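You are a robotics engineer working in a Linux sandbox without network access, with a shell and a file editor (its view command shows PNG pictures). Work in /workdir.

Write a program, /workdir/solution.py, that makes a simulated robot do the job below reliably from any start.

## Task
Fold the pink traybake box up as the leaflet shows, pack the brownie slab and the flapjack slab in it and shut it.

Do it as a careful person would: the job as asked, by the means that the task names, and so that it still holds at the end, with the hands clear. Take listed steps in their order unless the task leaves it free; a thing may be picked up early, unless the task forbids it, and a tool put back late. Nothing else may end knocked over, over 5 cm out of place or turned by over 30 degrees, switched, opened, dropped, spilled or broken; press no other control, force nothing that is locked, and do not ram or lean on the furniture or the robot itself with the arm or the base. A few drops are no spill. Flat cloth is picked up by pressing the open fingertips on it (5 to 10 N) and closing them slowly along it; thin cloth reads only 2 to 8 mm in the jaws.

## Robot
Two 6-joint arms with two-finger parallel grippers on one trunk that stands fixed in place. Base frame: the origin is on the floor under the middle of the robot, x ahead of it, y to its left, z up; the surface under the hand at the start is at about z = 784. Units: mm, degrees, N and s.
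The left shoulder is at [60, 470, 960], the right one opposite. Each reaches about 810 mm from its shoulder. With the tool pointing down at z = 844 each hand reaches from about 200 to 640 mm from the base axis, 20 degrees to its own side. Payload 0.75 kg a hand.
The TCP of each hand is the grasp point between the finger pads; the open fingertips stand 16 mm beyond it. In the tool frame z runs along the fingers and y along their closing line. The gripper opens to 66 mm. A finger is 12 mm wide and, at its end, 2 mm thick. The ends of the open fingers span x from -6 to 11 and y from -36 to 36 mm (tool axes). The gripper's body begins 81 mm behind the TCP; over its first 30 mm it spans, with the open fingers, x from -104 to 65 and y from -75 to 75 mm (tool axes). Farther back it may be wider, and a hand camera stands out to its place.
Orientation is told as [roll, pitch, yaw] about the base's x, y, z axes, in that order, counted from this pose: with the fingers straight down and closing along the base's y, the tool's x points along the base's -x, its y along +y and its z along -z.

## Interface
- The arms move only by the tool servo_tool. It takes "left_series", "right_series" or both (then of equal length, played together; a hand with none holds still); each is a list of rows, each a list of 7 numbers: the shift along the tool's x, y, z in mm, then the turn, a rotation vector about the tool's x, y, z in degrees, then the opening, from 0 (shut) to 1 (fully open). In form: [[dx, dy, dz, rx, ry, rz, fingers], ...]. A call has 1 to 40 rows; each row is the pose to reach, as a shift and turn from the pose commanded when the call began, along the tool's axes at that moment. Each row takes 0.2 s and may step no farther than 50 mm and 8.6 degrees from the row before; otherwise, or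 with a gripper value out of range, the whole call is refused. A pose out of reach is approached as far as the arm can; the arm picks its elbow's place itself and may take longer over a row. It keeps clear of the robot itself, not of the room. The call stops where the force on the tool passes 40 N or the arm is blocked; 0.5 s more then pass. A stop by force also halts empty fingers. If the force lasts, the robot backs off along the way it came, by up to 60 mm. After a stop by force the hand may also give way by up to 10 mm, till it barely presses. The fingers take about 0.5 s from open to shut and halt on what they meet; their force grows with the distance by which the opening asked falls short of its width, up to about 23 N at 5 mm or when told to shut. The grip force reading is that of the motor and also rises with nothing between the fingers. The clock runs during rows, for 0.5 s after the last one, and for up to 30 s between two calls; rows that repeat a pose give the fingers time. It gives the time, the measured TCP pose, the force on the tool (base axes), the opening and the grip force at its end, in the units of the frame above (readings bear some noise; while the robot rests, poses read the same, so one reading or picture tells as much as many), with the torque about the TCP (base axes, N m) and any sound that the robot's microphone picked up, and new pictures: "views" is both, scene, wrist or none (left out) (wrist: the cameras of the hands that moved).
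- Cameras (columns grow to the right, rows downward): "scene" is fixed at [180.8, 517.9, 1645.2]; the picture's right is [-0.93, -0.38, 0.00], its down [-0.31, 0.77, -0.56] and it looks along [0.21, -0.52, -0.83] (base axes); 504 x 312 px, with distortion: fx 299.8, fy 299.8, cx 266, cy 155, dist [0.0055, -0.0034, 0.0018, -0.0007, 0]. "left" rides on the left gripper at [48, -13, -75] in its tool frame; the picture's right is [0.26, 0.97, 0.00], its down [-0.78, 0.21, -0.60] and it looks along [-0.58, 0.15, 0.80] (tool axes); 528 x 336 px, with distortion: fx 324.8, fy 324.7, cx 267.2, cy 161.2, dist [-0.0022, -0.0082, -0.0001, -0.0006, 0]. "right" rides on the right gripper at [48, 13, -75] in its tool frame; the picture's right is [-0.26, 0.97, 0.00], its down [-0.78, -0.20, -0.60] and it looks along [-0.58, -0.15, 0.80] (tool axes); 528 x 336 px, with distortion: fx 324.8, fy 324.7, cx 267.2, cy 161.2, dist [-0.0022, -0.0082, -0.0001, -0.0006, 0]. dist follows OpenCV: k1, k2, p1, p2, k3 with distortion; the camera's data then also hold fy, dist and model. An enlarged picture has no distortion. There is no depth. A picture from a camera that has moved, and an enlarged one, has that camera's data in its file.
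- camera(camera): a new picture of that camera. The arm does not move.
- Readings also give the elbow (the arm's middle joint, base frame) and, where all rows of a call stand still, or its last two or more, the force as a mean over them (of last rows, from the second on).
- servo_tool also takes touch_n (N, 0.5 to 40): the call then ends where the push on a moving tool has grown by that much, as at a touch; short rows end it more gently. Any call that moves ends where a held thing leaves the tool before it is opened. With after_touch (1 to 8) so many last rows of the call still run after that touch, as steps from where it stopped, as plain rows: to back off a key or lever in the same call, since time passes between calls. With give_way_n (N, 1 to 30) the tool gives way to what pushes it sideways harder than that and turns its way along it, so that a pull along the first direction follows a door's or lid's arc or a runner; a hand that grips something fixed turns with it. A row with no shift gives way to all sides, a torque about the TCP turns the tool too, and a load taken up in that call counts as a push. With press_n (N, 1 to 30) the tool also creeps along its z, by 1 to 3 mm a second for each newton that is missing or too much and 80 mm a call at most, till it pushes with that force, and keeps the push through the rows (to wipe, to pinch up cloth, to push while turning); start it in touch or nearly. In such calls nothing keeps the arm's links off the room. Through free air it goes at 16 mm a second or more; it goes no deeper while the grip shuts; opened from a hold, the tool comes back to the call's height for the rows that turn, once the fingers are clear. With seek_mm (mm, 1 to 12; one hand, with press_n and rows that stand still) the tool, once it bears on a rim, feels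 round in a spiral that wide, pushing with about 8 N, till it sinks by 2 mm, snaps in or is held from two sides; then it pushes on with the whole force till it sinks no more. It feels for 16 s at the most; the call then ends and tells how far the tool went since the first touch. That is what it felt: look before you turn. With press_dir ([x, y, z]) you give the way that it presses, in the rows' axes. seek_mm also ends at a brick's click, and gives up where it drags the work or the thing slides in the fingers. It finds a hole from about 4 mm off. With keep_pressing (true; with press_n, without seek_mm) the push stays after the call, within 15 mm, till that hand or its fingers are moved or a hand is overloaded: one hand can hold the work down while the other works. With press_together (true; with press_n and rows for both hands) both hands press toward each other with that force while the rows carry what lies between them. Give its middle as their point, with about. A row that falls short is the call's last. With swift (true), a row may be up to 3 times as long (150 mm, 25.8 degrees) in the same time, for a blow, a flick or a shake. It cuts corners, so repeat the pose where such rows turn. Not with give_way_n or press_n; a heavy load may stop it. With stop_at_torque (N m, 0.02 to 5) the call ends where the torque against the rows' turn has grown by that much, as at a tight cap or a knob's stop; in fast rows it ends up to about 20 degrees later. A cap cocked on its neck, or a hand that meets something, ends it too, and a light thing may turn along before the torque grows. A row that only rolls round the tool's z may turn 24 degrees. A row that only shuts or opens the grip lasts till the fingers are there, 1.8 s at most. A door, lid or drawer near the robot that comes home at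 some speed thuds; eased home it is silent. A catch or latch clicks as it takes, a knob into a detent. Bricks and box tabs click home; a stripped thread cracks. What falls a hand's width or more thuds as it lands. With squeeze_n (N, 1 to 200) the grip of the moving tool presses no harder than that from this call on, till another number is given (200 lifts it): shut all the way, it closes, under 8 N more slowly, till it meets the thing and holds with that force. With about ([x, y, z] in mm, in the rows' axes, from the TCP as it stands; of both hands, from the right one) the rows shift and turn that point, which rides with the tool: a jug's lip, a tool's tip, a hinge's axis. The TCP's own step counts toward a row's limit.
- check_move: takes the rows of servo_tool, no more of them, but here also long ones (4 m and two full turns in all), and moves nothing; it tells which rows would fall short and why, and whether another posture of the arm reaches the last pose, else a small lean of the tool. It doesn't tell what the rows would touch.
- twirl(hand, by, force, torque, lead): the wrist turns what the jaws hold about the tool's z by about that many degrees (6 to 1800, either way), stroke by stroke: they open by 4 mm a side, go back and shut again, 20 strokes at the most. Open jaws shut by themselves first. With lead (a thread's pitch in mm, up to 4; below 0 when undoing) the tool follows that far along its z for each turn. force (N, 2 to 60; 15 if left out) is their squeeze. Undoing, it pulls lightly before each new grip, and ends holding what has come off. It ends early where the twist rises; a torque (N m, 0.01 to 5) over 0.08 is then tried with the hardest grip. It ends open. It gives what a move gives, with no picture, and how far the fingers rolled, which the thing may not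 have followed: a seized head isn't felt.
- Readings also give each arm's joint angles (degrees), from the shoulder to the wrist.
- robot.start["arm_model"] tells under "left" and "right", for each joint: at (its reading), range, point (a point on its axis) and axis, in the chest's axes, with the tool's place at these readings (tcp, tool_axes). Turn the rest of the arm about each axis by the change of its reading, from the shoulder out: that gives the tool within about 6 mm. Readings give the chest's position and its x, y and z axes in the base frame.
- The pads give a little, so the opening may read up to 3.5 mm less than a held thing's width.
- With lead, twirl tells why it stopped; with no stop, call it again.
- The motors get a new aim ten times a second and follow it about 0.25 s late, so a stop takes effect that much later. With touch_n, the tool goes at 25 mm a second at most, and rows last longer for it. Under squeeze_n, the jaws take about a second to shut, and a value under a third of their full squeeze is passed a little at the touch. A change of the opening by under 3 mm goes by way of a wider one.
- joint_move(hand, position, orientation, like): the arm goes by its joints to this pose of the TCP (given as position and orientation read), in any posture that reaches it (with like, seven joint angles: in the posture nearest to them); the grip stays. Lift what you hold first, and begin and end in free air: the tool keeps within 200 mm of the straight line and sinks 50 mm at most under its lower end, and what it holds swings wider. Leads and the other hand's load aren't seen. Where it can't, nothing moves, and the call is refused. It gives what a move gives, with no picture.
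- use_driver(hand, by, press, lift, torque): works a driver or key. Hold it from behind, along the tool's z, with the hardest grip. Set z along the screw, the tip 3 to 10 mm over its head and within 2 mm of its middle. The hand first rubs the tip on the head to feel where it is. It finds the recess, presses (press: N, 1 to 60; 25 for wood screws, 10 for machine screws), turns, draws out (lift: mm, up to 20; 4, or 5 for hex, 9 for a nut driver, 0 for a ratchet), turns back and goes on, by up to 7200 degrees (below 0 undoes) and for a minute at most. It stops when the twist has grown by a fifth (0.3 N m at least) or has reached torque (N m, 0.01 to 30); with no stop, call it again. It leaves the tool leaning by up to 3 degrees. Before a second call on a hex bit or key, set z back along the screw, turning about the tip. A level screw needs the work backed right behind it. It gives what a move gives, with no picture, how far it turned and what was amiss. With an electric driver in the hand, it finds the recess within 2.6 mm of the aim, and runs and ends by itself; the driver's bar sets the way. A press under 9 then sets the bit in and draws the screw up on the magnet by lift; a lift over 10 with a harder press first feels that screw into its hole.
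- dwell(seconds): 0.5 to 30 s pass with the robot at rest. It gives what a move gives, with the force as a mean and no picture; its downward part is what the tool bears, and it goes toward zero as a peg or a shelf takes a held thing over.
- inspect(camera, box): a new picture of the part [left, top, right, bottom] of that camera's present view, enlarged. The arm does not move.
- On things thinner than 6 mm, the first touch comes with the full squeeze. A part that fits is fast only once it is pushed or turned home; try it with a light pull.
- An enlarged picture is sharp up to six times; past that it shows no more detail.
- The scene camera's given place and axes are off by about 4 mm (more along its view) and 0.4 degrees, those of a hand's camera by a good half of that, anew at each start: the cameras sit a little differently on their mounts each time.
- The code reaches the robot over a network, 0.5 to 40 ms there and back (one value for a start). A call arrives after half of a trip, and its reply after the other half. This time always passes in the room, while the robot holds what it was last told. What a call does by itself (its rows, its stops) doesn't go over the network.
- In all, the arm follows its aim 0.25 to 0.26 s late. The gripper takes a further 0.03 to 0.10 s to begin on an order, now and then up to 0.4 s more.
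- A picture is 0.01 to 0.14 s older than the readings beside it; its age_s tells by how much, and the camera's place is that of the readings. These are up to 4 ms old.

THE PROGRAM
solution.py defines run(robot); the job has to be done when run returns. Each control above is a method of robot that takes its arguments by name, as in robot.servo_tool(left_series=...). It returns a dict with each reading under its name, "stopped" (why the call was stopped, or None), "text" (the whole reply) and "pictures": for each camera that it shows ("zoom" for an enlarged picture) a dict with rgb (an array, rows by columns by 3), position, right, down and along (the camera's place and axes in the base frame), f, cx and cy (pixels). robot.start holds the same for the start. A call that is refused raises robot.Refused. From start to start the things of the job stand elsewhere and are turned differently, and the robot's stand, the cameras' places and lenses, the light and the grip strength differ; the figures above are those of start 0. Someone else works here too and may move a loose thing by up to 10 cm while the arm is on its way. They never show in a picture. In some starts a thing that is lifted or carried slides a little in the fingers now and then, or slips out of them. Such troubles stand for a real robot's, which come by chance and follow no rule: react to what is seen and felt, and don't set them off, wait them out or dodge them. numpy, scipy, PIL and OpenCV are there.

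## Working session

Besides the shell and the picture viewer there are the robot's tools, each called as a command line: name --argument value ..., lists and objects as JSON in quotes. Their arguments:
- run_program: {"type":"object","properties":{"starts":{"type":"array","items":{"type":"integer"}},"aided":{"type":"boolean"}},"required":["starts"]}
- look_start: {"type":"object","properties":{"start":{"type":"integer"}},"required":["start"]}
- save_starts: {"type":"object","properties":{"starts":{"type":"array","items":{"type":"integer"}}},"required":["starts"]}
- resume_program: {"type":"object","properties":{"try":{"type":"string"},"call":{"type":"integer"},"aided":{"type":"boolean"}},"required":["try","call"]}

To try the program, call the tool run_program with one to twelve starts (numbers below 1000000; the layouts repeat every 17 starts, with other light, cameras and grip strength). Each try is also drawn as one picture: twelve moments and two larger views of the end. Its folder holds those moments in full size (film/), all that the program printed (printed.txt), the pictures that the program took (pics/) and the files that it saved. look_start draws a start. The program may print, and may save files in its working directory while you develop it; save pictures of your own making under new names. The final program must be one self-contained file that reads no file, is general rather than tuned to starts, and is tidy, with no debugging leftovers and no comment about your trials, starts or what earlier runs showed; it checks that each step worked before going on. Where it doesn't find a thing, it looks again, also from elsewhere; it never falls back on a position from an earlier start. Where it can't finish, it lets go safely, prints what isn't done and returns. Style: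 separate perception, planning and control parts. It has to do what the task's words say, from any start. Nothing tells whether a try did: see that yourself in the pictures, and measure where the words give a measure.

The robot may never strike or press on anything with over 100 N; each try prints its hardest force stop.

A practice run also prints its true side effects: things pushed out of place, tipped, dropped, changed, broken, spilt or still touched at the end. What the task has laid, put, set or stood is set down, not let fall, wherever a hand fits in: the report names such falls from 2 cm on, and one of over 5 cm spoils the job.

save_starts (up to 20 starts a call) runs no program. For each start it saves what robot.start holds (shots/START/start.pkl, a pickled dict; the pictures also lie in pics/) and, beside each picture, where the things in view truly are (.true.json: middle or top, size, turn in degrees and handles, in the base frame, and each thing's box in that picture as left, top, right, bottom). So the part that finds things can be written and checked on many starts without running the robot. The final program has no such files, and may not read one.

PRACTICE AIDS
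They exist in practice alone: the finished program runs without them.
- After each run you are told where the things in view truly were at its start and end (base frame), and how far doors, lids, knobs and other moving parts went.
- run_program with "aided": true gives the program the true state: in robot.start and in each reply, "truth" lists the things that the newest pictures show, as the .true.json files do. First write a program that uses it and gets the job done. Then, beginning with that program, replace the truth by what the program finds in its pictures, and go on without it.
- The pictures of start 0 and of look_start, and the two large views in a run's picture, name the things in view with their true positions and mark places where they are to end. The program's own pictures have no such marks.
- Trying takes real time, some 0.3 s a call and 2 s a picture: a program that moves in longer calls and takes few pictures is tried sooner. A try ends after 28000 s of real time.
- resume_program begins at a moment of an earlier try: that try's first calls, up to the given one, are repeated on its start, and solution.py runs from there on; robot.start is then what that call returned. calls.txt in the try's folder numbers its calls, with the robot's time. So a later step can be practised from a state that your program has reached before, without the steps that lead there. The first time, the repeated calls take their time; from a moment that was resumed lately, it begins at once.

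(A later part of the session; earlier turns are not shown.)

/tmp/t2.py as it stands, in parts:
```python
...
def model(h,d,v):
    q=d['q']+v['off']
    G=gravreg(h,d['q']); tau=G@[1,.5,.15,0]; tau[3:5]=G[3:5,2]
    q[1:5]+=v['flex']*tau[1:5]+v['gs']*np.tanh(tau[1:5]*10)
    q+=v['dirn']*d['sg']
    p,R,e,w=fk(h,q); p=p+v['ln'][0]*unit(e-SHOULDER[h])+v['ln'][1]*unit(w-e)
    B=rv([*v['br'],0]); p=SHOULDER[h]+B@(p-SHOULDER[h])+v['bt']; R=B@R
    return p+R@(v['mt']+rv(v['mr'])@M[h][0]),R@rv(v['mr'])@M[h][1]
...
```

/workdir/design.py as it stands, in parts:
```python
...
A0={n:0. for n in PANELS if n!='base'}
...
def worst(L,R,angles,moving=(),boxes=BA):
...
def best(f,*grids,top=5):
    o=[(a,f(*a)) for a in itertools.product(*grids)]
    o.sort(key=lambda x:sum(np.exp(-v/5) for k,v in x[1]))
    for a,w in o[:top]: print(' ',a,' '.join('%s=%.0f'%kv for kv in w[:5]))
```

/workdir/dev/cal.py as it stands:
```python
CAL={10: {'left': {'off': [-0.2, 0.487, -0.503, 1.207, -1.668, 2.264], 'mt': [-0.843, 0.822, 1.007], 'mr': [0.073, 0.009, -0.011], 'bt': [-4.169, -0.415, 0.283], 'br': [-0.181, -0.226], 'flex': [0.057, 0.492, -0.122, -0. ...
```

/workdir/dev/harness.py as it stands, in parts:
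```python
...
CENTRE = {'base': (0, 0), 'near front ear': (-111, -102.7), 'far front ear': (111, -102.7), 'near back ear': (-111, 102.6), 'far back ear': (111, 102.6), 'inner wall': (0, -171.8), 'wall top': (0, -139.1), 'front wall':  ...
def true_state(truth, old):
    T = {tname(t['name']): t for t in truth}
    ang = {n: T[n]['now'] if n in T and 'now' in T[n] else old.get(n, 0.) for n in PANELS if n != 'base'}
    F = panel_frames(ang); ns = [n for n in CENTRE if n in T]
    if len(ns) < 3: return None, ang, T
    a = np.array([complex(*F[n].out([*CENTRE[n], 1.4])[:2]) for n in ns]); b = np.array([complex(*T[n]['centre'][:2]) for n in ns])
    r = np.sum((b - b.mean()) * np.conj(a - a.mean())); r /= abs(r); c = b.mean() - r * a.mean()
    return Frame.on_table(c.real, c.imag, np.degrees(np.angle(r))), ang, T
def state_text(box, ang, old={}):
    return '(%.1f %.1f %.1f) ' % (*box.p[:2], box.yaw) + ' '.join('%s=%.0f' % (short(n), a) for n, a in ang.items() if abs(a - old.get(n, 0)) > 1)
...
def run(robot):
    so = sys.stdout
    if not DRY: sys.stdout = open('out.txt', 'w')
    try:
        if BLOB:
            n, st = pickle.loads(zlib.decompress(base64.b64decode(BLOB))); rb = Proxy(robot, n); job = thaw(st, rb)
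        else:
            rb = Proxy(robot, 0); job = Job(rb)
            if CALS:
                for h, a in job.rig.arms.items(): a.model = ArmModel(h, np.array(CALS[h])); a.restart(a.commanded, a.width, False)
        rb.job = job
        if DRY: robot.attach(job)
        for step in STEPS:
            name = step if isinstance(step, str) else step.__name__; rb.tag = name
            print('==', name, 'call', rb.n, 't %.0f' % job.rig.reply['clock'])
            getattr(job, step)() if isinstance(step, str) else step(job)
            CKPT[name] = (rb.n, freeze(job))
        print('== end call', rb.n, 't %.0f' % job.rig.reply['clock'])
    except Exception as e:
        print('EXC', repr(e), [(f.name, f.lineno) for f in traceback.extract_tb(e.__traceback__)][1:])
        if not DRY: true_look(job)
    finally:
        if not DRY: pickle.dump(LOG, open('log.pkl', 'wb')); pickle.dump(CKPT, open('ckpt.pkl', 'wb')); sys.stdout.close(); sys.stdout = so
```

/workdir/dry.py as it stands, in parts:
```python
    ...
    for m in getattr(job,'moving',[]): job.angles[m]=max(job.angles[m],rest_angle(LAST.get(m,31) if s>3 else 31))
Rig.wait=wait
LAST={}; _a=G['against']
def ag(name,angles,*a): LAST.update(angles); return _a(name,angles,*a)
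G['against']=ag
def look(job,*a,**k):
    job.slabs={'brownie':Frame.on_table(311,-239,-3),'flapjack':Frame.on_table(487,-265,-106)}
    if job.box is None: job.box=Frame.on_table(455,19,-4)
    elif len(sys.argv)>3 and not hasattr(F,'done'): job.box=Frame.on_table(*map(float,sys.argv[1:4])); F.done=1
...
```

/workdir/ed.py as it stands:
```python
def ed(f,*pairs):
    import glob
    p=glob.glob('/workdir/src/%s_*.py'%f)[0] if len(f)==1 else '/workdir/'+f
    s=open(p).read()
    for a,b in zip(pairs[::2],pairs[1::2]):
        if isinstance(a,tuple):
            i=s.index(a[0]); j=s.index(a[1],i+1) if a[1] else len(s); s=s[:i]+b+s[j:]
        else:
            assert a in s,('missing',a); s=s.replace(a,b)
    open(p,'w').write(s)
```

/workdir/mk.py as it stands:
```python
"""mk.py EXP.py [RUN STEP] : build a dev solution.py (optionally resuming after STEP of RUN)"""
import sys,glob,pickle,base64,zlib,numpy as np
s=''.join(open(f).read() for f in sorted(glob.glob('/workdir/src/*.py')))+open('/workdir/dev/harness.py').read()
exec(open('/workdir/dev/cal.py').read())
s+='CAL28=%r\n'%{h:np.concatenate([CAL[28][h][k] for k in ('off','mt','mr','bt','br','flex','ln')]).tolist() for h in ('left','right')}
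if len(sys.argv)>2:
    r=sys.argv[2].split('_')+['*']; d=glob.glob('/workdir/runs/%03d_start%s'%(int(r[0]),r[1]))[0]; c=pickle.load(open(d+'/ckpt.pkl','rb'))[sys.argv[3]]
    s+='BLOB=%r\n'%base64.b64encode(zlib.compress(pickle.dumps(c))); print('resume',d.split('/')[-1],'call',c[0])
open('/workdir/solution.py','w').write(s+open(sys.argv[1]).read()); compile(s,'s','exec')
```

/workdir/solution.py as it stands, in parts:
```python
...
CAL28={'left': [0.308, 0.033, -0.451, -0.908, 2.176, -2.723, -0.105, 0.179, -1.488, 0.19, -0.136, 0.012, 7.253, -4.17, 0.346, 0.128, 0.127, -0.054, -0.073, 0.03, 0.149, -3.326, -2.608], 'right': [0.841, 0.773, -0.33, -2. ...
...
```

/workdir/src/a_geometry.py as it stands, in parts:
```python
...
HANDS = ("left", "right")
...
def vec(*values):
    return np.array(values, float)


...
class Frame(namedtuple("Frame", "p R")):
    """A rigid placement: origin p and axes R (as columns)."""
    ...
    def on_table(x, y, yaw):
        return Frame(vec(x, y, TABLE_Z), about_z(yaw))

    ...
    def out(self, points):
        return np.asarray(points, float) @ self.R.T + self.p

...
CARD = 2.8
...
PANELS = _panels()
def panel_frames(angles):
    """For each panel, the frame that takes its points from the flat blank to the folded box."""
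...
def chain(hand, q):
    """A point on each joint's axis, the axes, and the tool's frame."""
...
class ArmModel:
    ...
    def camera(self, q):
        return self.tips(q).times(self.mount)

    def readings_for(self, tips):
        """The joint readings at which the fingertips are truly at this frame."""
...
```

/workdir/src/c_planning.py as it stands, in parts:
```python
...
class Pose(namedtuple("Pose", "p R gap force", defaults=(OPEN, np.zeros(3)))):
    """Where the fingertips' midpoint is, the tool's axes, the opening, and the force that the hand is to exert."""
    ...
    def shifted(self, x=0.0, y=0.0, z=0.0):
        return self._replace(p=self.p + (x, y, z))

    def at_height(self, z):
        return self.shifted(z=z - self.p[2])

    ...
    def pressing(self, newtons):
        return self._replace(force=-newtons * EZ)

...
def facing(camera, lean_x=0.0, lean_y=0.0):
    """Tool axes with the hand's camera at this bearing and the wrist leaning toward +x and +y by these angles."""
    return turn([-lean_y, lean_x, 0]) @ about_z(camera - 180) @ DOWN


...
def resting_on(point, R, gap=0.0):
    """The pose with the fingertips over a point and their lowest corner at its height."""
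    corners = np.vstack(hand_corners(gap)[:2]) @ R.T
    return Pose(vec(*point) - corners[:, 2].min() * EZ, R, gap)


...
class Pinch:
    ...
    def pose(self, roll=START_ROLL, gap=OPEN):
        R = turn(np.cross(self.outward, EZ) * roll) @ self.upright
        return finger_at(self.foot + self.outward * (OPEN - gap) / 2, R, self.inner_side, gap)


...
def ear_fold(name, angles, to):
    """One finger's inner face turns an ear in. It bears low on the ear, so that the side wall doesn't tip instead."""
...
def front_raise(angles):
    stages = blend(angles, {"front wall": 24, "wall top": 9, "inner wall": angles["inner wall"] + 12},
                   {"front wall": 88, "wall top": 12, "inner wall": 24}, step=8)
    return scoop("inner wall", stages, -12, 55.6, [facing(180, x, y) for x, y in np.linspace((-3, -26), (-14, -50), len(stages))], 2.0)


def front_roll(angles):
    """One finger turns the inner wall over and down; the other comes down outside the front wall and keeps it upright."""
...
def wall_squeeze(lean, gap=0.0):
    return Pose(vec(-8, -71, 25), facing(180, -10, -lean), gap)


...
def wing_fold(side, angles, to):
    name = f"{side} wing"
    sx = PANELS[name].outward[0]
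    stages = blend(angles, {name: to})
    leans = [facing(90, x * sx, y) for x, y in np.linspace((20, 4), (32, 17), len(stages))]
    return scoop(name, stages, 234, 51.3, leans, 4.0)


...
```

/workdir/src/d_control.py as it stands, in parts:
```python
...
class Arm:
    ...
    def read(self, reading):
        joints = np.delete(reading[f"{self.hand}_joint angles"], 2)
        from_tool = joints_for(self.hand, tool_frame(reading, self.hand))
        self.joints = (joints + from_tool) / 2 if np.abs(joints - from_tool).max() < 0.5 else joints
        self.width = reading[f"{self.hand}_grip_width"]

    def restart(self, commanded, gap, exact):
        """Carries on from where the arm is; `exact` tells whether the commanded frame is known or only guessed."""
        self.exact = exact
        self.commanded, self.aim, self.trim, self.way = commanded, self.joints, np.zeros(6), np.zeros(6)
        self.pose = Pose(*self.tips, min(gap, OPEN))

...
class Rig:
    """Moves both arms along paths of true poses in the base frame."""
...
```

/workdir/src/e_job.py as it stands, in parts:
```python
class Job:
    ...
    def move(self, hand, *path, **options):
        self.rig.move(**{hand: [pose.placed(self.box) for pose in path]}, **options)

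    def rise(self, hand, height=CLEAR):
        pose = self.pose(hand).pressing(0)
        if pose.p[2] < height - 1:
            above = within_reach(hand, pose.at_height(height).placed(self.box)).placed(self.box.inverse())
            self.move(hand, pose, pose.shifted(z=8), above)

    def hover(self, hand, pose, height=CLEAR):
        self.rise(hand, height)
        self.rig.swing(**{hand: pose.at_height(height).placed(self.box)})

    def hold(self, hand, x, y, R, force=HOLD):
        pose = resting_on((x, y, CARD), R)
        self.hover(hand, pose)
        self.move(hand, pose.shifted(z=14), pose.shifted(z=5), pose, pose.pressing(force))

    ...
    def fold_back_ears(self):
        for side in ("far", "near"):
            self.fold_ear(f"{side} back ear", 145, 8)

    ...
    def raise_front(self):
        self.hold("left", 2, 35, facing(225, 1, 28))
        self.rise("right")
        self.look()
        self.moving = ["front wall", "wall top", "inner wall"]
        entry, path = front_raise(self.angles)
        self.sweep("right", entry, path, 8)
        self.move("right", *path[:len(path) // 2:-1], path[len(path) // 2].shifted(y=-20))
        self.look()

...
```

```bash
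cd /workdir
python3 - <<'E'
from ed import ed
ed('c','''{"back wall": 18, "lid": 30}, {"back wall": 50, "lid": 32}, {"back wall": 88, "lid": 22}''','''{"back wall": 18, "lid": 24}, {"back wall": 88, "lid": 26}''')
ed('e','back ear", 145, 8','back ear", 160, 8','front ear", 152, 8','front ear", 160, 8')
E
cat > dev/x1.py <<'E'
Job.look=true_look; CALS=CAL28; VERBOSE=0
def ears2(self):
    self.hover("left", Pose(vec(0, 120, 0), facing(180))); self.look()
    grip = wall_squeeze(0, 26).at_height(32)
    self.hover("right", grip, 85)
    self.hold("right", 0, -15, facing(180, -5, -15))
    self.fold_back_ears()
    self.rise("right")
TRACE=['tuck_flap']
STEPS=[ears2,'pack','pull_in','start_lid_creases','fold_lid_panels','raise_back','lower_lid','tuck_flap','press_lid']
E
cat > /tmp/b.py <<'E'
exec(open('/workdir/design.py').read())
A={**A0,**{n:90. for n in A0 if 'side' in n or 'ear' in n or n in('front wall','wall top','inner wall')}}
def f(y,cam,lx,ly):
    R=[resting_on((0,y,CARD),facing(cam,lx,ly))]
    return sorted(sum([worst(ear_fold(n,{**A,n:78},160)[6:],R,A,[n],[(403,76,2)]) for n in ('near back ear','far back ear')],[]),key=lambda kv:kv[1])
best(f,(-35,-25,-15),(180,-90),(0,-8),(-5,-15,-25))
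def f(lx):
    R=[Pose(vec(-8,-71,32),facing(180,lx,0),8)]
    return sorted(sum([worst(ear_fold(n,{**A,n:78},160)[6:],R,A,[n,'front wall','inner wall','wall top'],[(403,76,2)]) for n in ('near back ear','far back ear')],[]),key=lambda kv:kv[1])
best(f,(-10,))
E
python3 /tmp/b.py
```

```text
  (-25, 180, -8, -15) hands=-19 hands=-18 r:WT=-6 r:WT=-6 r:IW=-6
  (-25, 180, 0, -15) hands=-20 hands=-18 r:WT=-4 r:WT=-4 r:IW=-4
  (-15, 180, 0, -25) hands=-17 hands=-16 r:WT=-12 r:WT=-12 r:IW=-12
  (-15, 180, -8, -25) hands=-18 hands=-16 r:WT=-13 r:WT=-13 r:IW=-13
  (-15, -90, 0, -25) hands=-21 hands=-19 r:WT=-5 r:WT=-5 r:IW=-5
  (-10,) hands=-17 hands=-8 r:NFE=3 r:NFE=3 l:NS=6
```

```bash
cd /workdir && python3 - <<'E'
from ed import ed
ed('e','facing(225, 1, 28))','facing(225, 1, 32))','self.hold("left", 2, 35,','self.hold("left", 2, 38,')
ed('mk.py',("s+='CAL28","if len(sys"),"""for n in CAL: s+='CAL%d=%r\\n'%(n,{h:np.concatenate([CAL[n][h][k] for k in ('off','mt','mr','bt','br','flex','ln')]).tolist() for h in ('left','right')})
""")
ed('dev/harness.py','np.array(CALS[h])','np.array((CALS(robot) if callable(CALS) else CALS)[h])')
E
cat > /tmp/b.py <<'E'
exec(open('/workdir/design.py').read())
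A={**A0,**{n:92. for n in A0 if 'side' in n or 'ear' in n}}
Rr=front_roll({**A,'front wall':50,'wall top':0,'inner wall':10})[-3:]+[wall_squeeze(2,22).shifted(y=4),wall_squeeze(-2,8),wall_squeeze(0,30),wall_squeeze(0,30).at_height(60),wall_squeeze(0,30).at_height(90)]
def f(x,y,cam,lx,ly):
    return worst([resting_on((x,y,CARD),facing(cam,lx,ly))],Rr,A,['near front ear','far front ear'],[(403,76,2),(395,66,0)])
best(f,(0,),(35,45,55,62),(180,225,135),(0,),(24,30,36,42),top=8)
E
python3 /tmp/b.py
```

```text
  (0, 62, 135, 0, 36) l:FBE=8 l:NBE=9 l.palmz=19 r.reach=22 l.q4=37
  (0, 62, 225, 0, 42) l:NBE=9 l.palmz=10 l:FBE=11 r.reach=22 l:NW=32
  (0, 62, 135, 0, 42) l.palmz=8 l:FBE=10 l:NBE=11 r.reach=22 l.q4=40
  (0, 62, 225, 0, 36) l:NBE=6 l:FBE=9 l.palmz=21 r.reach=22 hands=36
  (0, 62, 135, 0, 30) l:NBE=5 l:FBE=6 r.reach=22 hands=26 l.palmz=30
  (0, 62, 225, 0, 30) l:NBE=4 l:FBE=5 r.reach=22 hands=28 l.palmz=31
  (0, 55, 135, 0, 42) l:NBE=2 l:FBE=2 l.palmz=8 r.reach=22 l.q4=40
  (0, 62, 180, 0, 42) l.palmz=2 l:NBE=3 l:FBE=5 r.reach=22 l.q4=40
```

```bash
cd /workdir && cat > /tmp/b.py <<'E'
exec(open('/workdir/design.py').read())
A={**A0,**{n:92. for n in A0 if 'side' in n or 'ear' in n}}
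e,p=front_raise({**A,'inner wall':12})
def f(x,y,cam,lx,ly):
    return worst([resting_on((x,y,CARD),facing(cam,lx,ly))],p[-2:],A,['near front ear','far front ear'])
best(f,(0,),(0,15,25,35),(180,225,135,90),(0,),(5,12,20,28),top=6)
Rr=front_roll({**A,'front wall':50,'wall top':0,'inner wall':10})[-3:]+[wall_squeeze(2,22).shifted(y=4),wall_squeeze(-2,8),wall_squeeze(0,30),wall_squeeze(0,30).at_height(60),wall_squeeze(0,30).at_height(90)]
def f(x,y,cam,lx,ly):
    return worst([resting_on((x,y,CARD),facing(cam,lx,ly))],Rr,A,['near front ear','far front ear'],[(403,76,2),(395,66,0)])
best(f,(0,),(90,100),(180,225,135,90),(0,),(12,20,28),top=6)
E
python3 /tmp/b.py
```

```text
  (0, 15, 135, 0, 12) hands=16 r.q4=18 r.reach=23 l:FS=34 l:FBE=38
  (0, 35, 135, 0, 5) hands=16 r.q4=18 r.reach=23 l:FBE=25 l:NBE=27
  (0, 35, 225, 0, 5) hands=15 r.q4=18 r.reach=23 l:NBE=25 l:FBE=32
  (0, 25, 135, 0, 12) hands=15 r.q4=18 r.reach=23 l:FBE=27 l:NBE=29
  (0, 25, 135, 0, 5) hands=14 r.q4=18 r.reach=23 l:FBE=38 l:NBE=39
  (0, 15, 135, 0, 20) hands=15 r.q4=18 r.reach=23 l:FS=24 l:FBE=26
  (0, 100, 135, 0, 20) r.reach=22 l.q4=41 hands=46 l.palmz=46 l:NBE=51
  (0, 100, 225, 0, 20) r.reach=22 l:NW=41 l.q4=41 hands=43 l.palmz=47
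  (0, 100, 180, 0, 20) r.reach=22 hands=38 l.q4=41 l:NBE=43 l.palmz=43
  (0, 100, 225, 0, 12) r.reach=22 hands=33 l:FBE=40 l:NBE=40 l.q4=48
  (0, 100, 135, 0, 28) r.reach=22 l.palmz=33 l.q4=38 l:NW=41 r.q4=52
  (0, 100, 90, 0, 28) r.reach=22 l.palmz=37 l.q4=37 hands=37 l:NBE=44
```

```bash
cd /workdir && python3 - <<'E'
from ed import ed
ed('e','self.hold("left", 2, 38, facing(225, 1, 32))','self.hold("left", 0, 27, facing(135, 0, 8))',
'''        self.move("left", self.pose("left").pressing(self.HOLD))
''','''        self.hold("left", 0, 102, facing(135, 0, 20))
''','wing_fold(side, self.angles, 165)','wing_fold(side, self.angles, 160)')
E
cat > dev/x1.py <<'E'
Job.look=true_look; VERBOSE=0
def CALS(robot):
    b=true_state(robot.start['truth'],{})[0].p
    return min([((455,19),CAL28),((439,98),CAL15),((381,-2),CAL10)],key=lambda c:np.hypot(*(b[:2]-c[0])))[1]
TRACE=['tuck_flap']
STEPS='survey square_up start_creases fold_sides fold_back_ears fold_front_ears right_sides raise_front bring_over roll_front pack pull_in start_lid_creases fold_lid_panels raise_back lower_lid tuck_flap press_lid'.split()
E
python3 mk.py dev/x1.py; python3 dry.py | grep -v leaflet | head -70
```

```text
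EXC KeyError('truth') [('CALS', 1118)]
```

```bash
cd /workdir && sed -i "s/^def CALS(robot):/def CALS(robot):\n    if DRY: return CAL28/" dev/x1.py; python3 mk.py dev/x1.py; python3 dry.py | grep -v leaflet | head -70
```

```text
== survey call 0 t 0
EXC AttributeError("'Fake' object has no attribute 'joint_move'") [('survey', 760), ('jump', 704), ('call', 1046)]
```

```bash
cd /workdir && python3 - <<'E'
from ed import ed
ed('dry.py','Rig.wait=wait\n','''Rig.wait=wait
def jump(rig,h,p):
    a=rig.arms[h]; a.joints=a.model.readings_for(p); a.restart(chain(h,a.joints).tool,a.pose.gap,True)
Rig.jump=jump
''')
E
python3 dry.py | grep -v leaflet | head -60
```

```text
== survey call 0 t 0
== square_up call 0 t 0
   square_up:766/hold:751 r.q4=18
   square_up:767/slide:781 r.q4=18
== start_creases call 0 t 24
== fold_sides call 0 t 83
   fold_sides:821/sweep:808 l.platform=14
   sweep:809/settle:714 l.platform=14
   fold_sides:821/sweep:810 l.platform=10 l.q4=18
   fold_sides:821/sweep:811 hands=5
   fold_sides:822 hands=5 l:NBE=3
   fold_sides:822 l:FBE=1
== fold_back_ears call 0 t 152
   fold_back_ears:839/fold_ear:830 l:FS=4
   fold_back_ears:839/fold_ear:833 l:FS=4
   fold_back_ears:839/fold_ear:830 hands=15 l:NS=4
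   fold_back_ears:839/fold_ear:833 l:NS=4 hands=15
== fold_front_ears call 0 t 194
   hover:745/rise:742 r:NFE=0
   fold_front_ears:844/hold:751 r.palmz=21 r:IW=5
   fold_front_ears:845/fold_ear:830 hands=11 l:NS=-2
   fold_front_ears:845/fold_ear:833 l:NS=-2
   hover:745/rise:742 r.palmz=21 r:IW=5
   fold_front_ears:844/hold:751 r.palmz=21 r:IW=5
   fold_front_ears:845/fold_ear:830 l:FS=-2
   fold_front_ears:845/fold_ear:833 l:FS=-2
== right_sides call 0 t 261
== raise_front call 0 t 277
   raise_front:862/rise:742 r.palmz=21 r:IW=5
== bring_over call 0 t 309
   bring_over:874/slide:781 l:NFE=-5 l:FFE=-5
== roll_front call 0 t 322
   roll_front:883 r:NFE=1
   roll_front:885 r:NFE=-5
== pack call 0 t 337
   pack:915/pack_slab:908 r:NS=0
   pack_slab:909/rise:742 r:NS=0
   pack:916/pack_slab:906 r:FS=5
   pack:916/pack_slab:908 r:FS=-1
   pack_slab:909/rise:742 r:FS=-1
== pull_in call 0 t 388
   pull_in:922 r:NFE=0
   pull_in:923/slide:781 r:NFE=0
== start_lid_creases call 0 t 402
== fold_lid_panels call 0 t 459
   fold_lid_panels:934/hold:751 r:NBE=3
   fold_lid_panels:938/sweep:810 l.platform=18
   fold_lid_panels:938/sweep:811 l.q4=7
   fold_lid_panels:939 l.q4=7
== raise_back call 0 t 549
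   hover:745/rise:742 r:NBE=3
   raise_back:956 r:NFE=-2
== lower_lid call 0 t 601
   lower_lid:976 r:IW=-10 r:FR=5 r:WT=1
   lower_lid:980/settle:714 r:FR=5 r:WT=1 r:IW=-8
   lower_lid:981/both:949 r:WT=2 r:IW=-11
   lower_lid:982 r:FR=4 r:WT=0 r:IW=-6
== tuck_flap call 0 t 615
   tuck_flap:988 r:FR=1 r:WT=-3 r:IW=-10 hands=-5
   tuck_flap:989/settle:714 hands=-1
```

```bash
cd /workdir && cat >> dev/x1.py <<'E'
_tl=true_look
def rich_look(job,*a,**k):
    _tl(job)
    for h in HANDS: job.rig.robot.camera(camera=h)
Job.look=rich_look
_settle=Rig.settle
def settle(rig,*hands):
    _settle(rig,*hands)
    for h in hands: rig.robot.camera(camera=h)
Rig.settle=settle
E
python3 mk.py dev/x1.py
```

```text
(no output)
```

run_program --starts '[28,15,10]' --aided true

```text
start 28: the program ran to its end; ended at 756 s after 467 calls; force stops 0; side effects: bake box flap is still touched; picture: runs/040_start28/film.png
truly, at the start (base frame, mm): pink traybake box middle [455.0, 19.0, 785.0], turned -4.0 degrees; brownie slab middle [311.0, -239.0, 793.0], turned 87.0 degrees; pink traybake box inside top [455.0, 21.0, 787.0], turned -4.0 degrees; flapjack slab middle [487.0, -265.0, 793.0], turned -16.0 degrees; pink traybake box left side middle [344.0, 28.0, 785.0], turned to -0.0 degrees (shut 90.0, open 0.0); pink traybake box left back ear middle [352.0, 130.0, 785.0], turned to 0.0 degrees (shut 90.0, open 0.0); pink traybake box left front ear middle [336.0, -75.0, 785.0], turned to -0.0 degrees (shut 90.0, open 0.0); pink traybake box back wall middle [463.0, 125.0, 785.0], turned to -0.0 degrees (shut 90.0, open 0.0); pink traybake box front wall middle [447.0, -87.0, 785.0], turned to -0.0 degrees (shut 90.0, open 0.0); pink traybake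 box left lid wing middle [372.0, 237.0, 785.0], turned to 0.0 degrees (shut 90.0, open 0.0); pink traybake box wall top middle [444.0, -120.0, 785.0], turned to -0.0 degrees (shut 90.0, open 0.0); pink traybake box lid middle [471.0, 226.0, 785.0], turned to 0.0 degrees (shut 90.0, open 0.0); pink traybake box right side middle [566.0, 10.0, 785.0], turned to -0.0 degrees (shut 90.0, open 0.0); pink traybake box inner wall middle [442.0, -152.0, 785.0], turned to 0.0 degrees (shut 90.0, open 0.0); pink traybake box right back ear middle [574.0, 113.0, 785.0], turned to 0.0 degrees (shut 90.0, open 0.0); pink traybake box right front ear middle [558.0, -92.0, 785.0], turned to -0.0 degrees (shut 90.0, open 0.0)
truly, at the end (base frame, mm): pink traybake box middle [467.0, -197.0, 785.0], turned 12.0 degrees; brownie slab middle [431.0, -197.0, 796.0], turned 99.0 degrees; pink traybake box inside top [466.0, -196.0, 787.0], turned 12.0 degrees; flapjack slab middle [492.0, -187.0, 796.0], turned -79.0 degrees; pink traybake box lid middle [427.0, -10.0, 846.0], turned to 5.3 degrees (shut 90.0, open 0.0); pink traybake box lid flap middle [413.0, 53.0, 907.0], turned to 54.1 degrees (shut 90.0, open 0.0); pink traybake box right lid wing middle [502.0, -2.0, 867.0], turned to 93.0 degrees (shut 90.0, open 0.0); pink traybake box left lid wing middle [355.0, -33.0, 867.0], turned to 95.3 degrees (shut 90.0, open 0.0); pink traybake box back wall middle [445.0, -96.0, 798.0], turned to 24.9 degrees (shut 90.0, open 0.0); pink traybake box right back ear middle [502.0, -112.0, 815.0], turned to 85.2 degrees (shut 90.0, open 0.0); pink traybake box left back ear middle [400.0, -134.0, 815.0], turned to 85.2 degrees (shut 90.0, open 0.0); pink traybake box right side middle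 [547.0, -180.0, 815.0], turned to 89.5 degrees (shut 90.0, open 0.0); pink traybake box left side middle [387.0, -214.0, 815.0], turned to 89.6 degrees (shut 90.0, open 0.0); box leaflet middle [721.0, 53.0, 916.0], turned -90.0 degrees; pink traybake box wall top middle [482.0, -269.0, 844.0], turned to 90.2 degrees (shut 90.0, open 0.0); pink traybake box inner wall middle [481.0, -265.0, 815.0], turned to 89.1 degrees (shut 90.0, open 0.0)
truly, parts that move: pink traybake box left side turns from 90 (shut) to 0 (open) degrees: -0 at the start, -0 to 147.5 on the way, 89.6 at the end; pink traybake box left back ear turns from 90 (shut) to 0 (open) degrees: 0 at the start, -30 to 144.9 on the way, 85.2 at the end; pink traybake box left front ear turns from 90 (shut) to 0 (open) degrees: -0 at the start, -30.1 to 145.6 on the way, 89.6 at the end; pink traybake box back wall turns from 90 (shut) to 0 (open) degrees: -0 at the start, -0.2 to 90.4 on the way, 24.9 at the end; pink traybake box front wall turns from 90 (shut) to 0 (open) degrees: -0 at the start, -0.2 to 90.4 on the way, 89.5 at the end; pink traybake box left lid wing turns from 90 (shut) to 0 (open) degrees: 0 at the start, 0 to 160.2 on the way, 95.3 at the end; pink traybake box wall top turns from 90 (shut) to 0 (open) degrees: -0 at the start, -0.3 to 97.1 on the way, 90.2 at the end; pink traybake box lid turns from 90 (shut) to 0 (open) degrees: 0 at the start, -2.6 to 26 on the way, 5.3 at the end

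start 15: the program ran to its end; ended at 56 s after 32 calls; force stops 1, the hardest at 40 N; side effects: none; picture: runs/040_start15/film.png
truly, at the start (base frame, mm): pink traybake box middle [439.0, 98.0, 785.0], turned -8.0 degrees; brownie slab middle [360.0, -165.0, 793.0], turned 13.0 degrees; pink traybake box inside top [439.0, 100.0, 787.0], turned -8.0 degrees; flapjack slab middle [609.0, -148.0, 793.0], turned -152.0 degrees; pink traybake box inner wall middle [415.0, -72.0, 785.0], turned to -0.0 degrees (shut 90.0, open 0.0); pink traybake box wall top middle [420.0, -40.0, 785.0], turned to -0.0 degrees (shut 90.0, open 0.0); pink traybake box left side middle [329.0, 113.0, 785.0], turned to -0.0 degrees (shut 90.0, open 0.0); pink traybake box left back ear middle [343.0, 215.0, 785.0], turned to 0.0 degrees (shut 90.0, open 0.0); pink traybake box front wall middle [424.0, -7.0, 785.0], turned to -0.0 degrees (shut 90.0, open 0.0); pink traybake box left front ear middle [315.0, 11.0, 785.0], turned to -0.0 degrees (shut 90.0, open 0.0); pink traybake box back wall middle [453.0, 203.0, 785.0], turned to -0.0 degrees (shut 90.0, open 0.0); pink traybake box right front ear middle [535.0, -19.0, 785.0], turned to -0.0 degrees (shut 90.0, open 0.0); pink traybake box left lid wing middle [369.0, 320.0, 785.0], turned to 0.0 degrees (shut 90.0, open 0.0); pink traybake box lid middle [467.0, 303.0, 785.0], turned to 0.0 degrees (shut 90.0, open 0.0); pink traybake box right side middle [549.0, 83.0, 785.0], turned to -0.0 degrees (shut 90.0, open 0.0); pink traybake box right back ear middle [563.0, 184.0, 785.0], turned to 0.0 degrees (shut 90.0, open 0.0)
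truly, at the end (base frame, mm): pink traybake box middle [405.0, 176.0, 785.0], turned 0.0 degrees; brownie slab middle [360.0, -165.0, 793.0], turned 13.0 degrees; flapjack slab middle [609.0, -148.0, 793.0], turned -152.0 degrees; pink traybake box left side middle [295.0, 175.0, 792.0], turned to 14.1 degrees (shut 90.0, open 0.0); pink traybake box left front ear middle [296.0, 73.0, 792.0], turned to 0.0 degrees (shut 90.0, open 0.0); pink traybake box left back ear middle [295.0, 278.0, 792.0], turned to 0.1 degrees (shut 90.0, open 0.0); pink traybake box front wall middle [406.0, 70.0, 785.0], turned to 0.6 degrees (shut 90.0, open 0.0); pink traybake box back wall middle [405.0, 282.0, 785.0], turned to 0.1 degrees (shut 90.0, open 0.0); pink traybake box wall top middle [406.0, 37.0, 786.0], turned to 0.2 degrees (shut 90.0, open 0.0); pink traybake box inner wall middle [406.0, 4.0, 786.0], turned to -0.0 degrees (shut 90.0, open 0.0); pink traybake box left lid wing middle [305.0, 386.0, 785.0], turned to 0.3 degrees (shut 90.0, open 0.0); pink traybake box right side middle [516.0, 177.0, 785.0], turned to 0.1 degrees (shut 90.0, open 0.0); pink traybake box lid middle [404.0, 383.0, 785.0], turned to -0.2 degrees (shut 90.0, open 0.0); pink traybake box right front ear middle [517.0, 74.0, 785.0], turned to 0.1 degrees (shut 90.0, open 0.0); pink traybake box right back ear middle [516.0, 279.0, 785.0], turned to 0.0 degrees (shut 90.0, open 0.0); pink traybake box right lid wing middle [503.0, 387.0, 785.0], turned to 0.3 degrees (shut 90.0, open 0.0)
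truly, parts that move: pink traybake box inner wall turns from 90 (shut) to 0 (open) degrees: -0 at the start, -0 to -0 on the way, -0 at the end; pink traybake box wall top turns from 90 (shut) to 0 (open) degrees: -0 at the start, -0 to 0.3 on the way, 0.2 at the end; pink traybake box left side turns from 90 (shut) to 0 (open) degrees: -0 at the start, -0 to 34.3 on the way, 14.1 at the end; pink traybake box left back ear turns from 90 (shut) to 0 (open) degrees: 0 at the start, 0 to 0.1 on the way, 0.1 at the end; pink traybake box front wall turns from 90 (shut) to 0 (open) degrees: -0 at the start, -0 to 0.6 on the way, 0.6 at the end; pink traybake box left front ear turns from 90 (shut) to 0 (open) degrees: -0 at the start, -0 to -0 on the way, 0 at the end; pink traybake box back wall turns from 90 (shut) to 0 (open) degrees: -0 at the start, -0 to 0.1 on the way, 0.1 at the end; pink traybake box right front ear turns from 90 (shut) to 0 (open) degrees: -0 at the start, -0 to 0.1 on the way, 0.1 at the end

start 10: the program ran to its end; ended at 580 s after 366 calls; force stops 0; side effects: none; picture: runs/040_start10/film.png
truly, at the start (base frame, mm): pink traybake box middle [381.0, -2.0, 785.0], turned 2.0 degrees; brownie slab middle [262.0, -198.0, 793.0], turned 76.0 degrees; pink traybake box inside top [381.0, -1.0, 787.0], turned 2.0 degrees; flapjack slab middle [554.0, -204.0, 793.0], turned -17.0 degrees; pink traybake box back wall middle [377.0, 104.0, 785.0], turned to -0.0 degrees (shut 90.0, open 0.0); pink traybake box left back ear middle [266.0, 96.0, 785.0], turned to 0.0 degrees (shut 90.0, open 0.0); pink traybake box left side middle [270.0, -7.0, 785.0], turned to 0.0 degrees (shut 90.0, open 0.0); pink traybake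 box lid middle [373.0, 205.0, 785.0], turned to 0.0 degrees (shut 90.0, open 0.0); pink traybake box right back ear middle [488.0, 104.0, 785.0], turned to 0.0 degrees (shut 90.0, open 0.0); pink traybake box right side middle [492.0, 2.0, 785.0], turned to -0.0 degrees (shut 90.0, open 0.0); pink traybake box left lid wing middle [274.0, 204.0, 785.0], turned to 0.0 degrees (shut 90.0, open 0.0); pink traybake box front wall middle [385.0, -109.0, 785.0], turned to 0.0 degrees (shut 90.0, open 0.0); pink traybake box left front ear middle [274.0, -109.0, 785.0], turned to -0.0 degrees (shut 90.0, open 0.0); pink traybake box right lid wing middle [472.0, 212.0, 785.0], turned to 0.0 degrees (shut 90.0, open 0.0); pink traybake box wall top middle [386.0, -141.0, 785.0], turned to -0.0 degrees (shut 90.0, open 0.0); pink traybake box inner wall middle [388.0, -174.0, 785.0], turned to 0.0 degrees (shut 90.0, open 0.0)
truly, at the end (base frame, mm): pink traybake box middle [403.0, 109.0, 785.0], turned 3.0 degrees; brownie slab middle [375.0, 108.0, 796.0], turned -87.0 degrees; pink traybake box inside top [403.0, 110.0, 787.0], turned 3.0 degrees; flapjack slab middle [432.0, 108.0, 796.0], turned 92.0 degrees; pink traybake box lid flap middle [387.0, 411.0, 790.0], turned to 11.1 degrees (shut 90.0, open 0.0); pink traybake box wall top middle [409.0, -16.0, 822.0], turned to 50.2 degrees (shut 90.0, open 0.0); pink traybake box inner wall middle [408.0, 7.0, 843.0], turned to 59.0 degrees (shut 90.0, open 0.0); pink traybake box lid middle [392.0, 316.0, 785.0], turned to -0.0 degrees (shut 90.0, open 0.0); pink traybake box front wall middle [408.0, 8.0, 802.0], turned to 35.0 degrees (shut 90.0, open 0.0); pink traybake box left lid wing middle [293.0, 314.0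, 790.0], turned to 11.4 degrees (shut 90.0, open 0.0); pink traybake box right lid wing middle [491.0, 324.0, 788.0], turned to 8.6 degrees (shut 90.0, open 0.0); pink traybake box left front ear middle [354.0, 30.0, 815.0], turned to 85.0 degrees (shut 90.0, open 0.0); pink traybake box back wall middle [397.0, 215.0, 785.0], turned to 0.0 degrees (shut 90.0, open 0.0); pink traybake box right back ear middle [453.0, 194.0, 815.0], turned to 70.9 degrees (shut 90.0, open 0.0); pink traybake box left side middle [320.0, 105.0, 815.0], turned to 88.2 degrees (shut 90.0, open 0.0); pink traybake box left back ear middle [346.0, 182.0, 815.0], turned to 85.3 degrees (shut 90.0, open 0.0)
truly, parts that move: pink traybake box back wall turns from 90 (shut) to 0 (open) degrees: -0 at the start, -0.9 to 0.1 on the way, 0 at the end; pink traybake box left back ear turns from 90 (shut) to 0 (open) degrees: 0 at the start, -29.7 to 144.9 on the way, 85.3 at the end; pink traybake box left side turns from 90 (shut) to 0 (open) degrees: 0 at the start, 0 to 147.4 on the way, 88.2 at the end; pink traybake box lid turns from 90 (shut) to 0 (open) degrees: 0 at the start, -0.1 to 0.1 on the way, -0 at the end; pink traybake box right back ear turns from 90 (shut) to 0 (open) degrees: 0 at the start, -33.3 to 143.7 on the way, 70.9 at the end; pink traybake box right side turns from 90 (shut) to 0 (open) degrees: -0 at the start, -0 to 148.2 on the way, 91 at the end; pink traybake box left lid wing turns from 90 (shut) to 0 (open) degrees: 0 at the start, 0 to 33 on the way, 11.4 at the end; pink traybake box front wall turns from 90 (shut) to 0 (open) degrees: 0 at the start, -0.2 to 90.4 on the way, 35 at the end
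```

```bash
cd /workdir; ls -d runs/04*; cat runs/040_start28/out.txt | grep -v -e brownie -e flapjack
```

```text
runs/040_start10
runs/040_start15
runs/040_start28
== survey call 0 t 0
  3 look (455.0 19.0 -4.5) 
== square_up call 6 t 4
  15 look (405.4 169.0 0.2) 
== start_creases call 17 t 29
  27 look (405.0 168.9 0.1) NS=33
  32 look (409.7 168.9 0.7) NS=13
  42 look (406.7 169.2 2.4) FS=33
  47 look (404.8 169.2 2.4) FS=14
  59 look (405.4 167.8 2.0) WT=10 IW=25
  64 look (404.9 171.7 2.1) WT=-0 IW=9
== fold_sides call 66 t 122
  80 look (405.5 170.7 1.5) NS=146 NFE=-25 NBE=-25
  85 look (405.8 170.6 1.4) NS=90 NFE=-14 NBE=-14
  95 look (404.6 170.8 2.1) NS=88 FS=145 FFE=-21 FBE=-21
  100 look (402.7 171.1 3.0) FS=90 FFE=-17 FBE=-17
== fold_back_ears call 103 t 198
  108 look (402.7 170.9 3.0) FS=78 FBE=144
  113 look (402.6 170.7 2.9) FBE=86
  123 look (402.6 170.6 3.0) NS=85 NBE=145
  128 look (402.5 170.7 3.0) NS=82 NBE=86
== fold_front_ears call 131 t 247
  145 look (402.9 170.9 3.0) NS=80 NFE=146
  150 look (402.9 170.8 2.9) NS=78 NFE=86
  165 look (401.4 170.2 3.5) FFE=152
  170 look (401.1 170.0 3.3) FS=74 FFE=90
== right_sides call 173 t 325
  178 look (400.4 170.1 3.6) FS=92
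  182 look (400.3 170.1 3.6) FS=89
  188 look (401.1 169.6 3.3) NS=92
  192 look (401.3 169.6 3.2) NS=89
== raise_front call 195 t 343
  201 look (401.1 169.5 3.3) 
  210 look (401.2 169.6 3.4) FR=90 WT=8 IW=20 NS=87 NFE=90
  215 look (401.1 169.8 3.4) FR=50 WT=1 IW=12 NFE=86
== bring_over call 217 t 378
  224 look (397.9 79.5 2.0) FR=45
== roll_front call 226 t 392
  SOUND 233 ['heard: click, click']
  236 look (398.7 81.4 2.4) FR=90 WT=80 IW=100 NS=90 NFE=90 FS=90
== pack call 238 t 410
  242 look (399.6 80.7 2.5) 
  253 look (399.5 80.8 2.5) 
  263 look (399.8 80.9 2.6) 
  268 look (399.6 80.9 2.5) 
  278 look (399.6 80.9 2.5) 
  289 look (399.6 80.9 2.5) 
  294 look (398.8 81.0 2.4) 
== pull_in call 296 t 470
  305 look (404.8 -32.1 -0.0) 
== start_lid_creases call 307 t 486
  317 look (403.9 -31.4 0.2) NW=35
  322 look (407.5 -34.5 -0.2) NW=14
  332 look (409.1 -32.6 -0.2) FW=7
  337 look (408.3 -31.2 0.6) 
  349 look (408.2 -29.2 0.7) FL=35
  354 look (408.7 -32.4 0.3) FL=14
== fold_lid_panels call 356 t 578
  369 look (408.0 -33.9 0.3) NW=160
  374 look (407.8 -34.1 0.3) NW=96
  385 look (409.2 -33.4 1.6) FW=157
  390 look (409.2 -33.5 1.6) FW=93
  403 look (409.2 -33.6 1.6) FL=109
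  408 look (409.2 -33.9 1.5) FL=64
== raise_back call 410 t 676
  413 look (409.5 -33.3 1.5) 
  421 look (409.6 -47.1 1.0) L=12 FL=52
  426 look (409.7 -34.9 1.1) L=-3 FL=61
  437 look (409.6 -34.3 1.1) BW=90 L=22
  444 look (409.0 3.2 2.3) L=9 NBE=86 FBE=86
== lower_lid call 446 t 733
  455 look (436.2 -102.7 7.3) WT=91 IW=89 BW=32 L=14 FL=103
== tuck_flap call 457 t 745
  r[  -3 -112   44] e[-3  2 -6]  459 look (467.8 -205.2 14.3) L=4 FL=46
  r[ -1 125 179] e[ -1  -1 -11]  461 look (466.8 -197.2 12.1) BW=24 L=5 FL=49
  r[  1 162 177] e[  1  -4 -13]  463 look (466.8 -197.2 12.1) 
  STOP 466 ['left hand out of reach, approached as far as the arm can: row 13 (row 13: the arm would meet the other arm; short by 4.0 mm and 0.0 degrees)']
EXC Trouble('a pose was out of reach') [('tuck_flap', 991), ('both', 949), ('noisy_move', 1077), ('move', 638), ('_send', 668)]
  467 look (466.8 -197.2 12.1) BW=25 FL=54
```

```bash
cd /workdir && cat runs/040_start15/out.txt | tail -8; sed -n '/fold_back_ears/,/== pack/p' runs/040_start10/out.txt | grep -v -e brownie -e flapjack; python3 lv.py 40_28 408 457 -c4 -s0.7 -kzoom
```

```text
  3 look (438.8 97.9 -7.9) 
== square_up call 6 t 3
  15 look (402.5 176.7 0.2) 
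== start_creases call 17 t 26
  27 look (401.5 176.5 0.1) NS=34
  STOP 31 ['stopped in row 1 (left hand): the force on the tool passed its limit at 40 N (the readings are from after the stop); the commanded pose is now the measured one']
EXC Trouble('stopped in row 1 (left hand): the force on the tool passed its limit at 40 N (the readings are from after the stop); the commanded pose is now the measured one') [('start_creases', 802), ('pinch', 798), ('move', 736), ('noisy_move', 1083), ('move', 638), ('_send', 668)]
  32 look (405.3 176.0 0.3) NS=14
== fold_back_ears call 103 t 196
  108 look (393.5 174.1 0.7) FS=78 FBE=143
  113 look (393.4 174.0 0.7) FBE=85
  124 look (393.4 174.0 0.8) NS=85 NBE=145
  129 look (393.3 173.9 0.8) NS=82 NBE=86
== fold_front_ears call 132 t 246
  146 look (393.7 174.8 0.8) WT=0 NS=80 NFE=145
  151 look (393.7 174.7 0.8) NS=77 NFE=86
  166 look (393.5 175.5 0.9) FFE=149
  171 look (393.3 175.3 0.9) FS=75 FFE=88
== right_sides call 174 t 322
  179 look (391.5 175.8 1.8) FS=92 tilt 1
  183 look (391.3 175.9 1.8) FS=89
  189 look (392.1 175.6 1.5) NS=92
  193 look (392.1 175.5 1.5) NS=89
== raise_front call 196 t 340
  202 look (392.0 175.4 1.5) 
  211 look (392.0 175.7 1.5) FR=90 WT=11 IW=20 NS=87 NFE=90 FFE=90
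  216 look (391.9 175.7 1.4) FR=50 WT=1 IW=11 NFE=86 FFE=88
== bring_over call 218 t 375
  225 look (398.0 105.2 1.8) NS=89 FS=90 FBE=71
== roll_front call 227 t 389
  236 look (397.9 105.9 2.2) FR=52 WT=51 IW=60 FS=89
== pack call 238 t 405
7
```

View /workdir/pics/m.png

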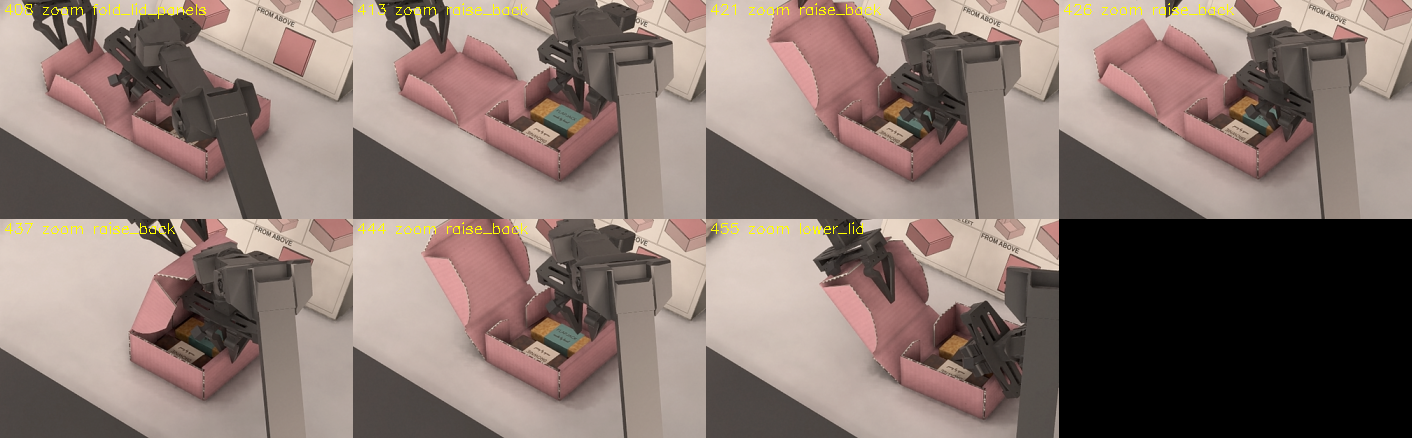

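```bash
cd /workdir
python3 - <<'E'
from ed import ed
ed('dev/harness.py','''    return Frame.on_table(c.real, c.imag, np.degrees(np.angle(r))), ang, T
''','''    x = [c.real, c.imag, np.degrees(np.angle(r))]
    miss = [n for n in ang if n not in T and any(PANELS[m].parent == n or PANELS.get(PANELS[m].parent or 'base').parent == n for m in ns)]
    if miss:
        def res(v):
            F = panel_frames({**ang, **dict(zip(miss, v[3:]))}); B = Frame.on_table(*v[:3])
            return np.r_[np.concatenate([B.out(F[n].out([*CENTRE[n], 1.4])) - T[n]['centre'] for n in ns]), 0.01 * (v[3:] - [ang[n] for n in miss])]
        x = least_squares(res, x + [ang[n] for n in miss]).x; ang.update(zip(miss, x[3:]))
    return Frame.on_table(*x[:3]), ang, T
''')
E
cat > dev/x1.py <<'E'
Job.look=true_look; VERBOSE=1
TRACE=['tuck_flap','lower_lid','press_lid']
STEPS='look lower_lid tuck_flap press_lid'.split()
E
python3 mk.py dev/x1.py 40_28 raise_back
```

```text
resume 040_start28 call 446
```

resume_program --try "040_start28" --call 446 --aided true

```text
start 28: the program ran to its end; ended at 820 s after 93 calls; force stops 0; side effects: none; picture: runs/041_start28/film.png
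truly, at the start (base frame, mm): pink traybake box middle [455.0, 19.0, 785.0], turned -4.0 degrees; brownie slab middle [311.0, -239.0, 793.0], turned 87.0 degrees; pink traybake box inside top [455.0, 21.0, 787.0], turned -4.0 degrees; flapjack slab middle [487.0, -265.0, 793.0], turned -16.0 degrees; pink traybake box left side middle [344.0, 28.0, 785.0], turned to -0.0 degrees (shut 90.0, open 0.0); pink traybake box left back ear middle [352.0, 130.0, 785.0], turned to 0.0 degrees (shut 90.0, open 0.0); pink traybake box left front ear middle [336.0, -75.0, 785.0], turned to -0.0 degrees (shut 90.0, open 0.0); pink traybake box back wall middle [463.0, 125.0, 785.0], turned to -0.0 degrees (shut 90.0, open 0.0); pink traybake box front wall middle [447.0, -87.0, 785.0], turned to -0.0 degrees (shut 90.0, open 0.0); pink traybake box left lid wing middle [372.0, 237.0, 785.0], turned to 0.0 degrees (shut 90.0, open 0.0); pink traybake box wall top middle [444.0, -120.0, 785.0], turned to -0.0 degrees (shut 90.0, open 0.0); pink traybake box lid middle [471.0, 226.0, 785.0], turned to 0.0 degrees (shut 90.0, open 0.0); pink traybake box right side middle [566.0, 10.0, 785.0], turned to -0.0 degrees (shut 90.0, open 0.0); pink traybake box inner wall middle [442.0, -152.0, 785.0], turned to 0.0 degrees (shut 90.0, open 0.0); pink traybake box right back ear middle [574.0, 113.0, 785.0], turned to 0.0 degrees (shut 90.0, open 0.0); pink traybake box right front ear middle [558.0, -92.0, 785.0], turned to -0.0 degrees (shut 90.0, open 0.0)
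truly, at the end (base frame, mm): pink traybake box middle [410.0, -43.0, 785.0], turned -2.0 degrees; pink traybake box inside top [410.0, -41.0, 787.0], turned -2.0 degrees; pink traybake box wall top middle [408.0, -117.0, 845.0], turned to 80.2 degrees (shut 90.0, open 0.0); pink traybake box front wall middle [408.0, -120.0, 815.0], turned to 89.6 degrees (shut 90.0, open 0.0); pink traybake box inner wall middle [408.0, -113.0, 816.0], turned to 99.0 degrees (shut 90.0, open 0.0); pink traybake box lid flap middle [409.0, -108.0, 813.0], turned to 85.5 degrees (shut 90.0, open 0.0); pink traybake box left front ear middle [356.0, -115.0, 815.0], turned to 89.6 degrees (shut 90.0, open 0.0); pink traybake box right front ear middle [461.0, -118.0, 815.0], turned to 89.6 degrees (shut 90.0, open 0.0); pink traybake box lid middle [411.0, -36.0, 841.0], turned to 94.4 degrees (shut 90.0, open 0.0); pink traybake box back wall middle [413.0, 34.0, 815.0], turned to 88.0 degrees (shut 90.0, open 0.0); pink traybake box right back ear middle [465.0, 29.0, 815.0], turned to 89.5 degrees (shut 90.0, open 0.0); pink traybake box left back ear middle [360.0, 32.0, 815.0], turned to 89.5 degrees (shut 90.0, open 0.0); pink traybake box right lid wing middle [486.0, -41.0, 819.0], turned to 92.8 degrees (shut 90.0, open 0.0); pink traybake box left lid wing middle [336.0, -37.0, 819.0], turned to 95.0 degrees (shut 90.0, open 0.0); pink traybake box left side middle [329.0, -41.0, 815.0], turned to 89.7 degrees (shut 90.0, open 0.0); pink traybake box right side middle [492.0, -45.0, 815.0], turned to 89.7 degrees (shut 90.0, open 0.0)
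truly, parts that move: pink traybake box left side turns from 90 (shut) to 0 (open) degrees: -0 at the start, -0 to 147.5 on the way, 89.7 at the end; pink traybake box left back ear turns from 90 (shut) to 0 (open) degrees: 0 at the start, -30 to 144.9 on the way, 89.5 at the end; pink traybake box left front ear turns from 90 (shut) to 0 (open) degrees: -0 at the start, -30.1 to 145.6 on the way, 89.6 at the end; pink traybake box back wall turns from 90 (shut) to 0 (open) degrees: -0 at the start, -0.2 to 90.4 on the way, 88 at the end; pink traybake box front wall turns from 90 (shut) to 0 (open) degrees: -0 at the start, -0.2 to 90.4 on the way, 89.6 at the end; pink traybake box left lid wing turns from 90 (shut) to 0 (open) degrees: 0 at the start, 0 to 160.2 on the way, 95 at the end; pink traybake box wall top turns from 90 (shut) to 0 (open) degrees: -0 at the start, -0.3 to 97.1 on the way, 80.2 at the end; pink traybake box lid turns from 90 (shut) to 0 (open) degrees: 0 at the start, -2.6 to 94.6 on the way, 94.4 at the end
```

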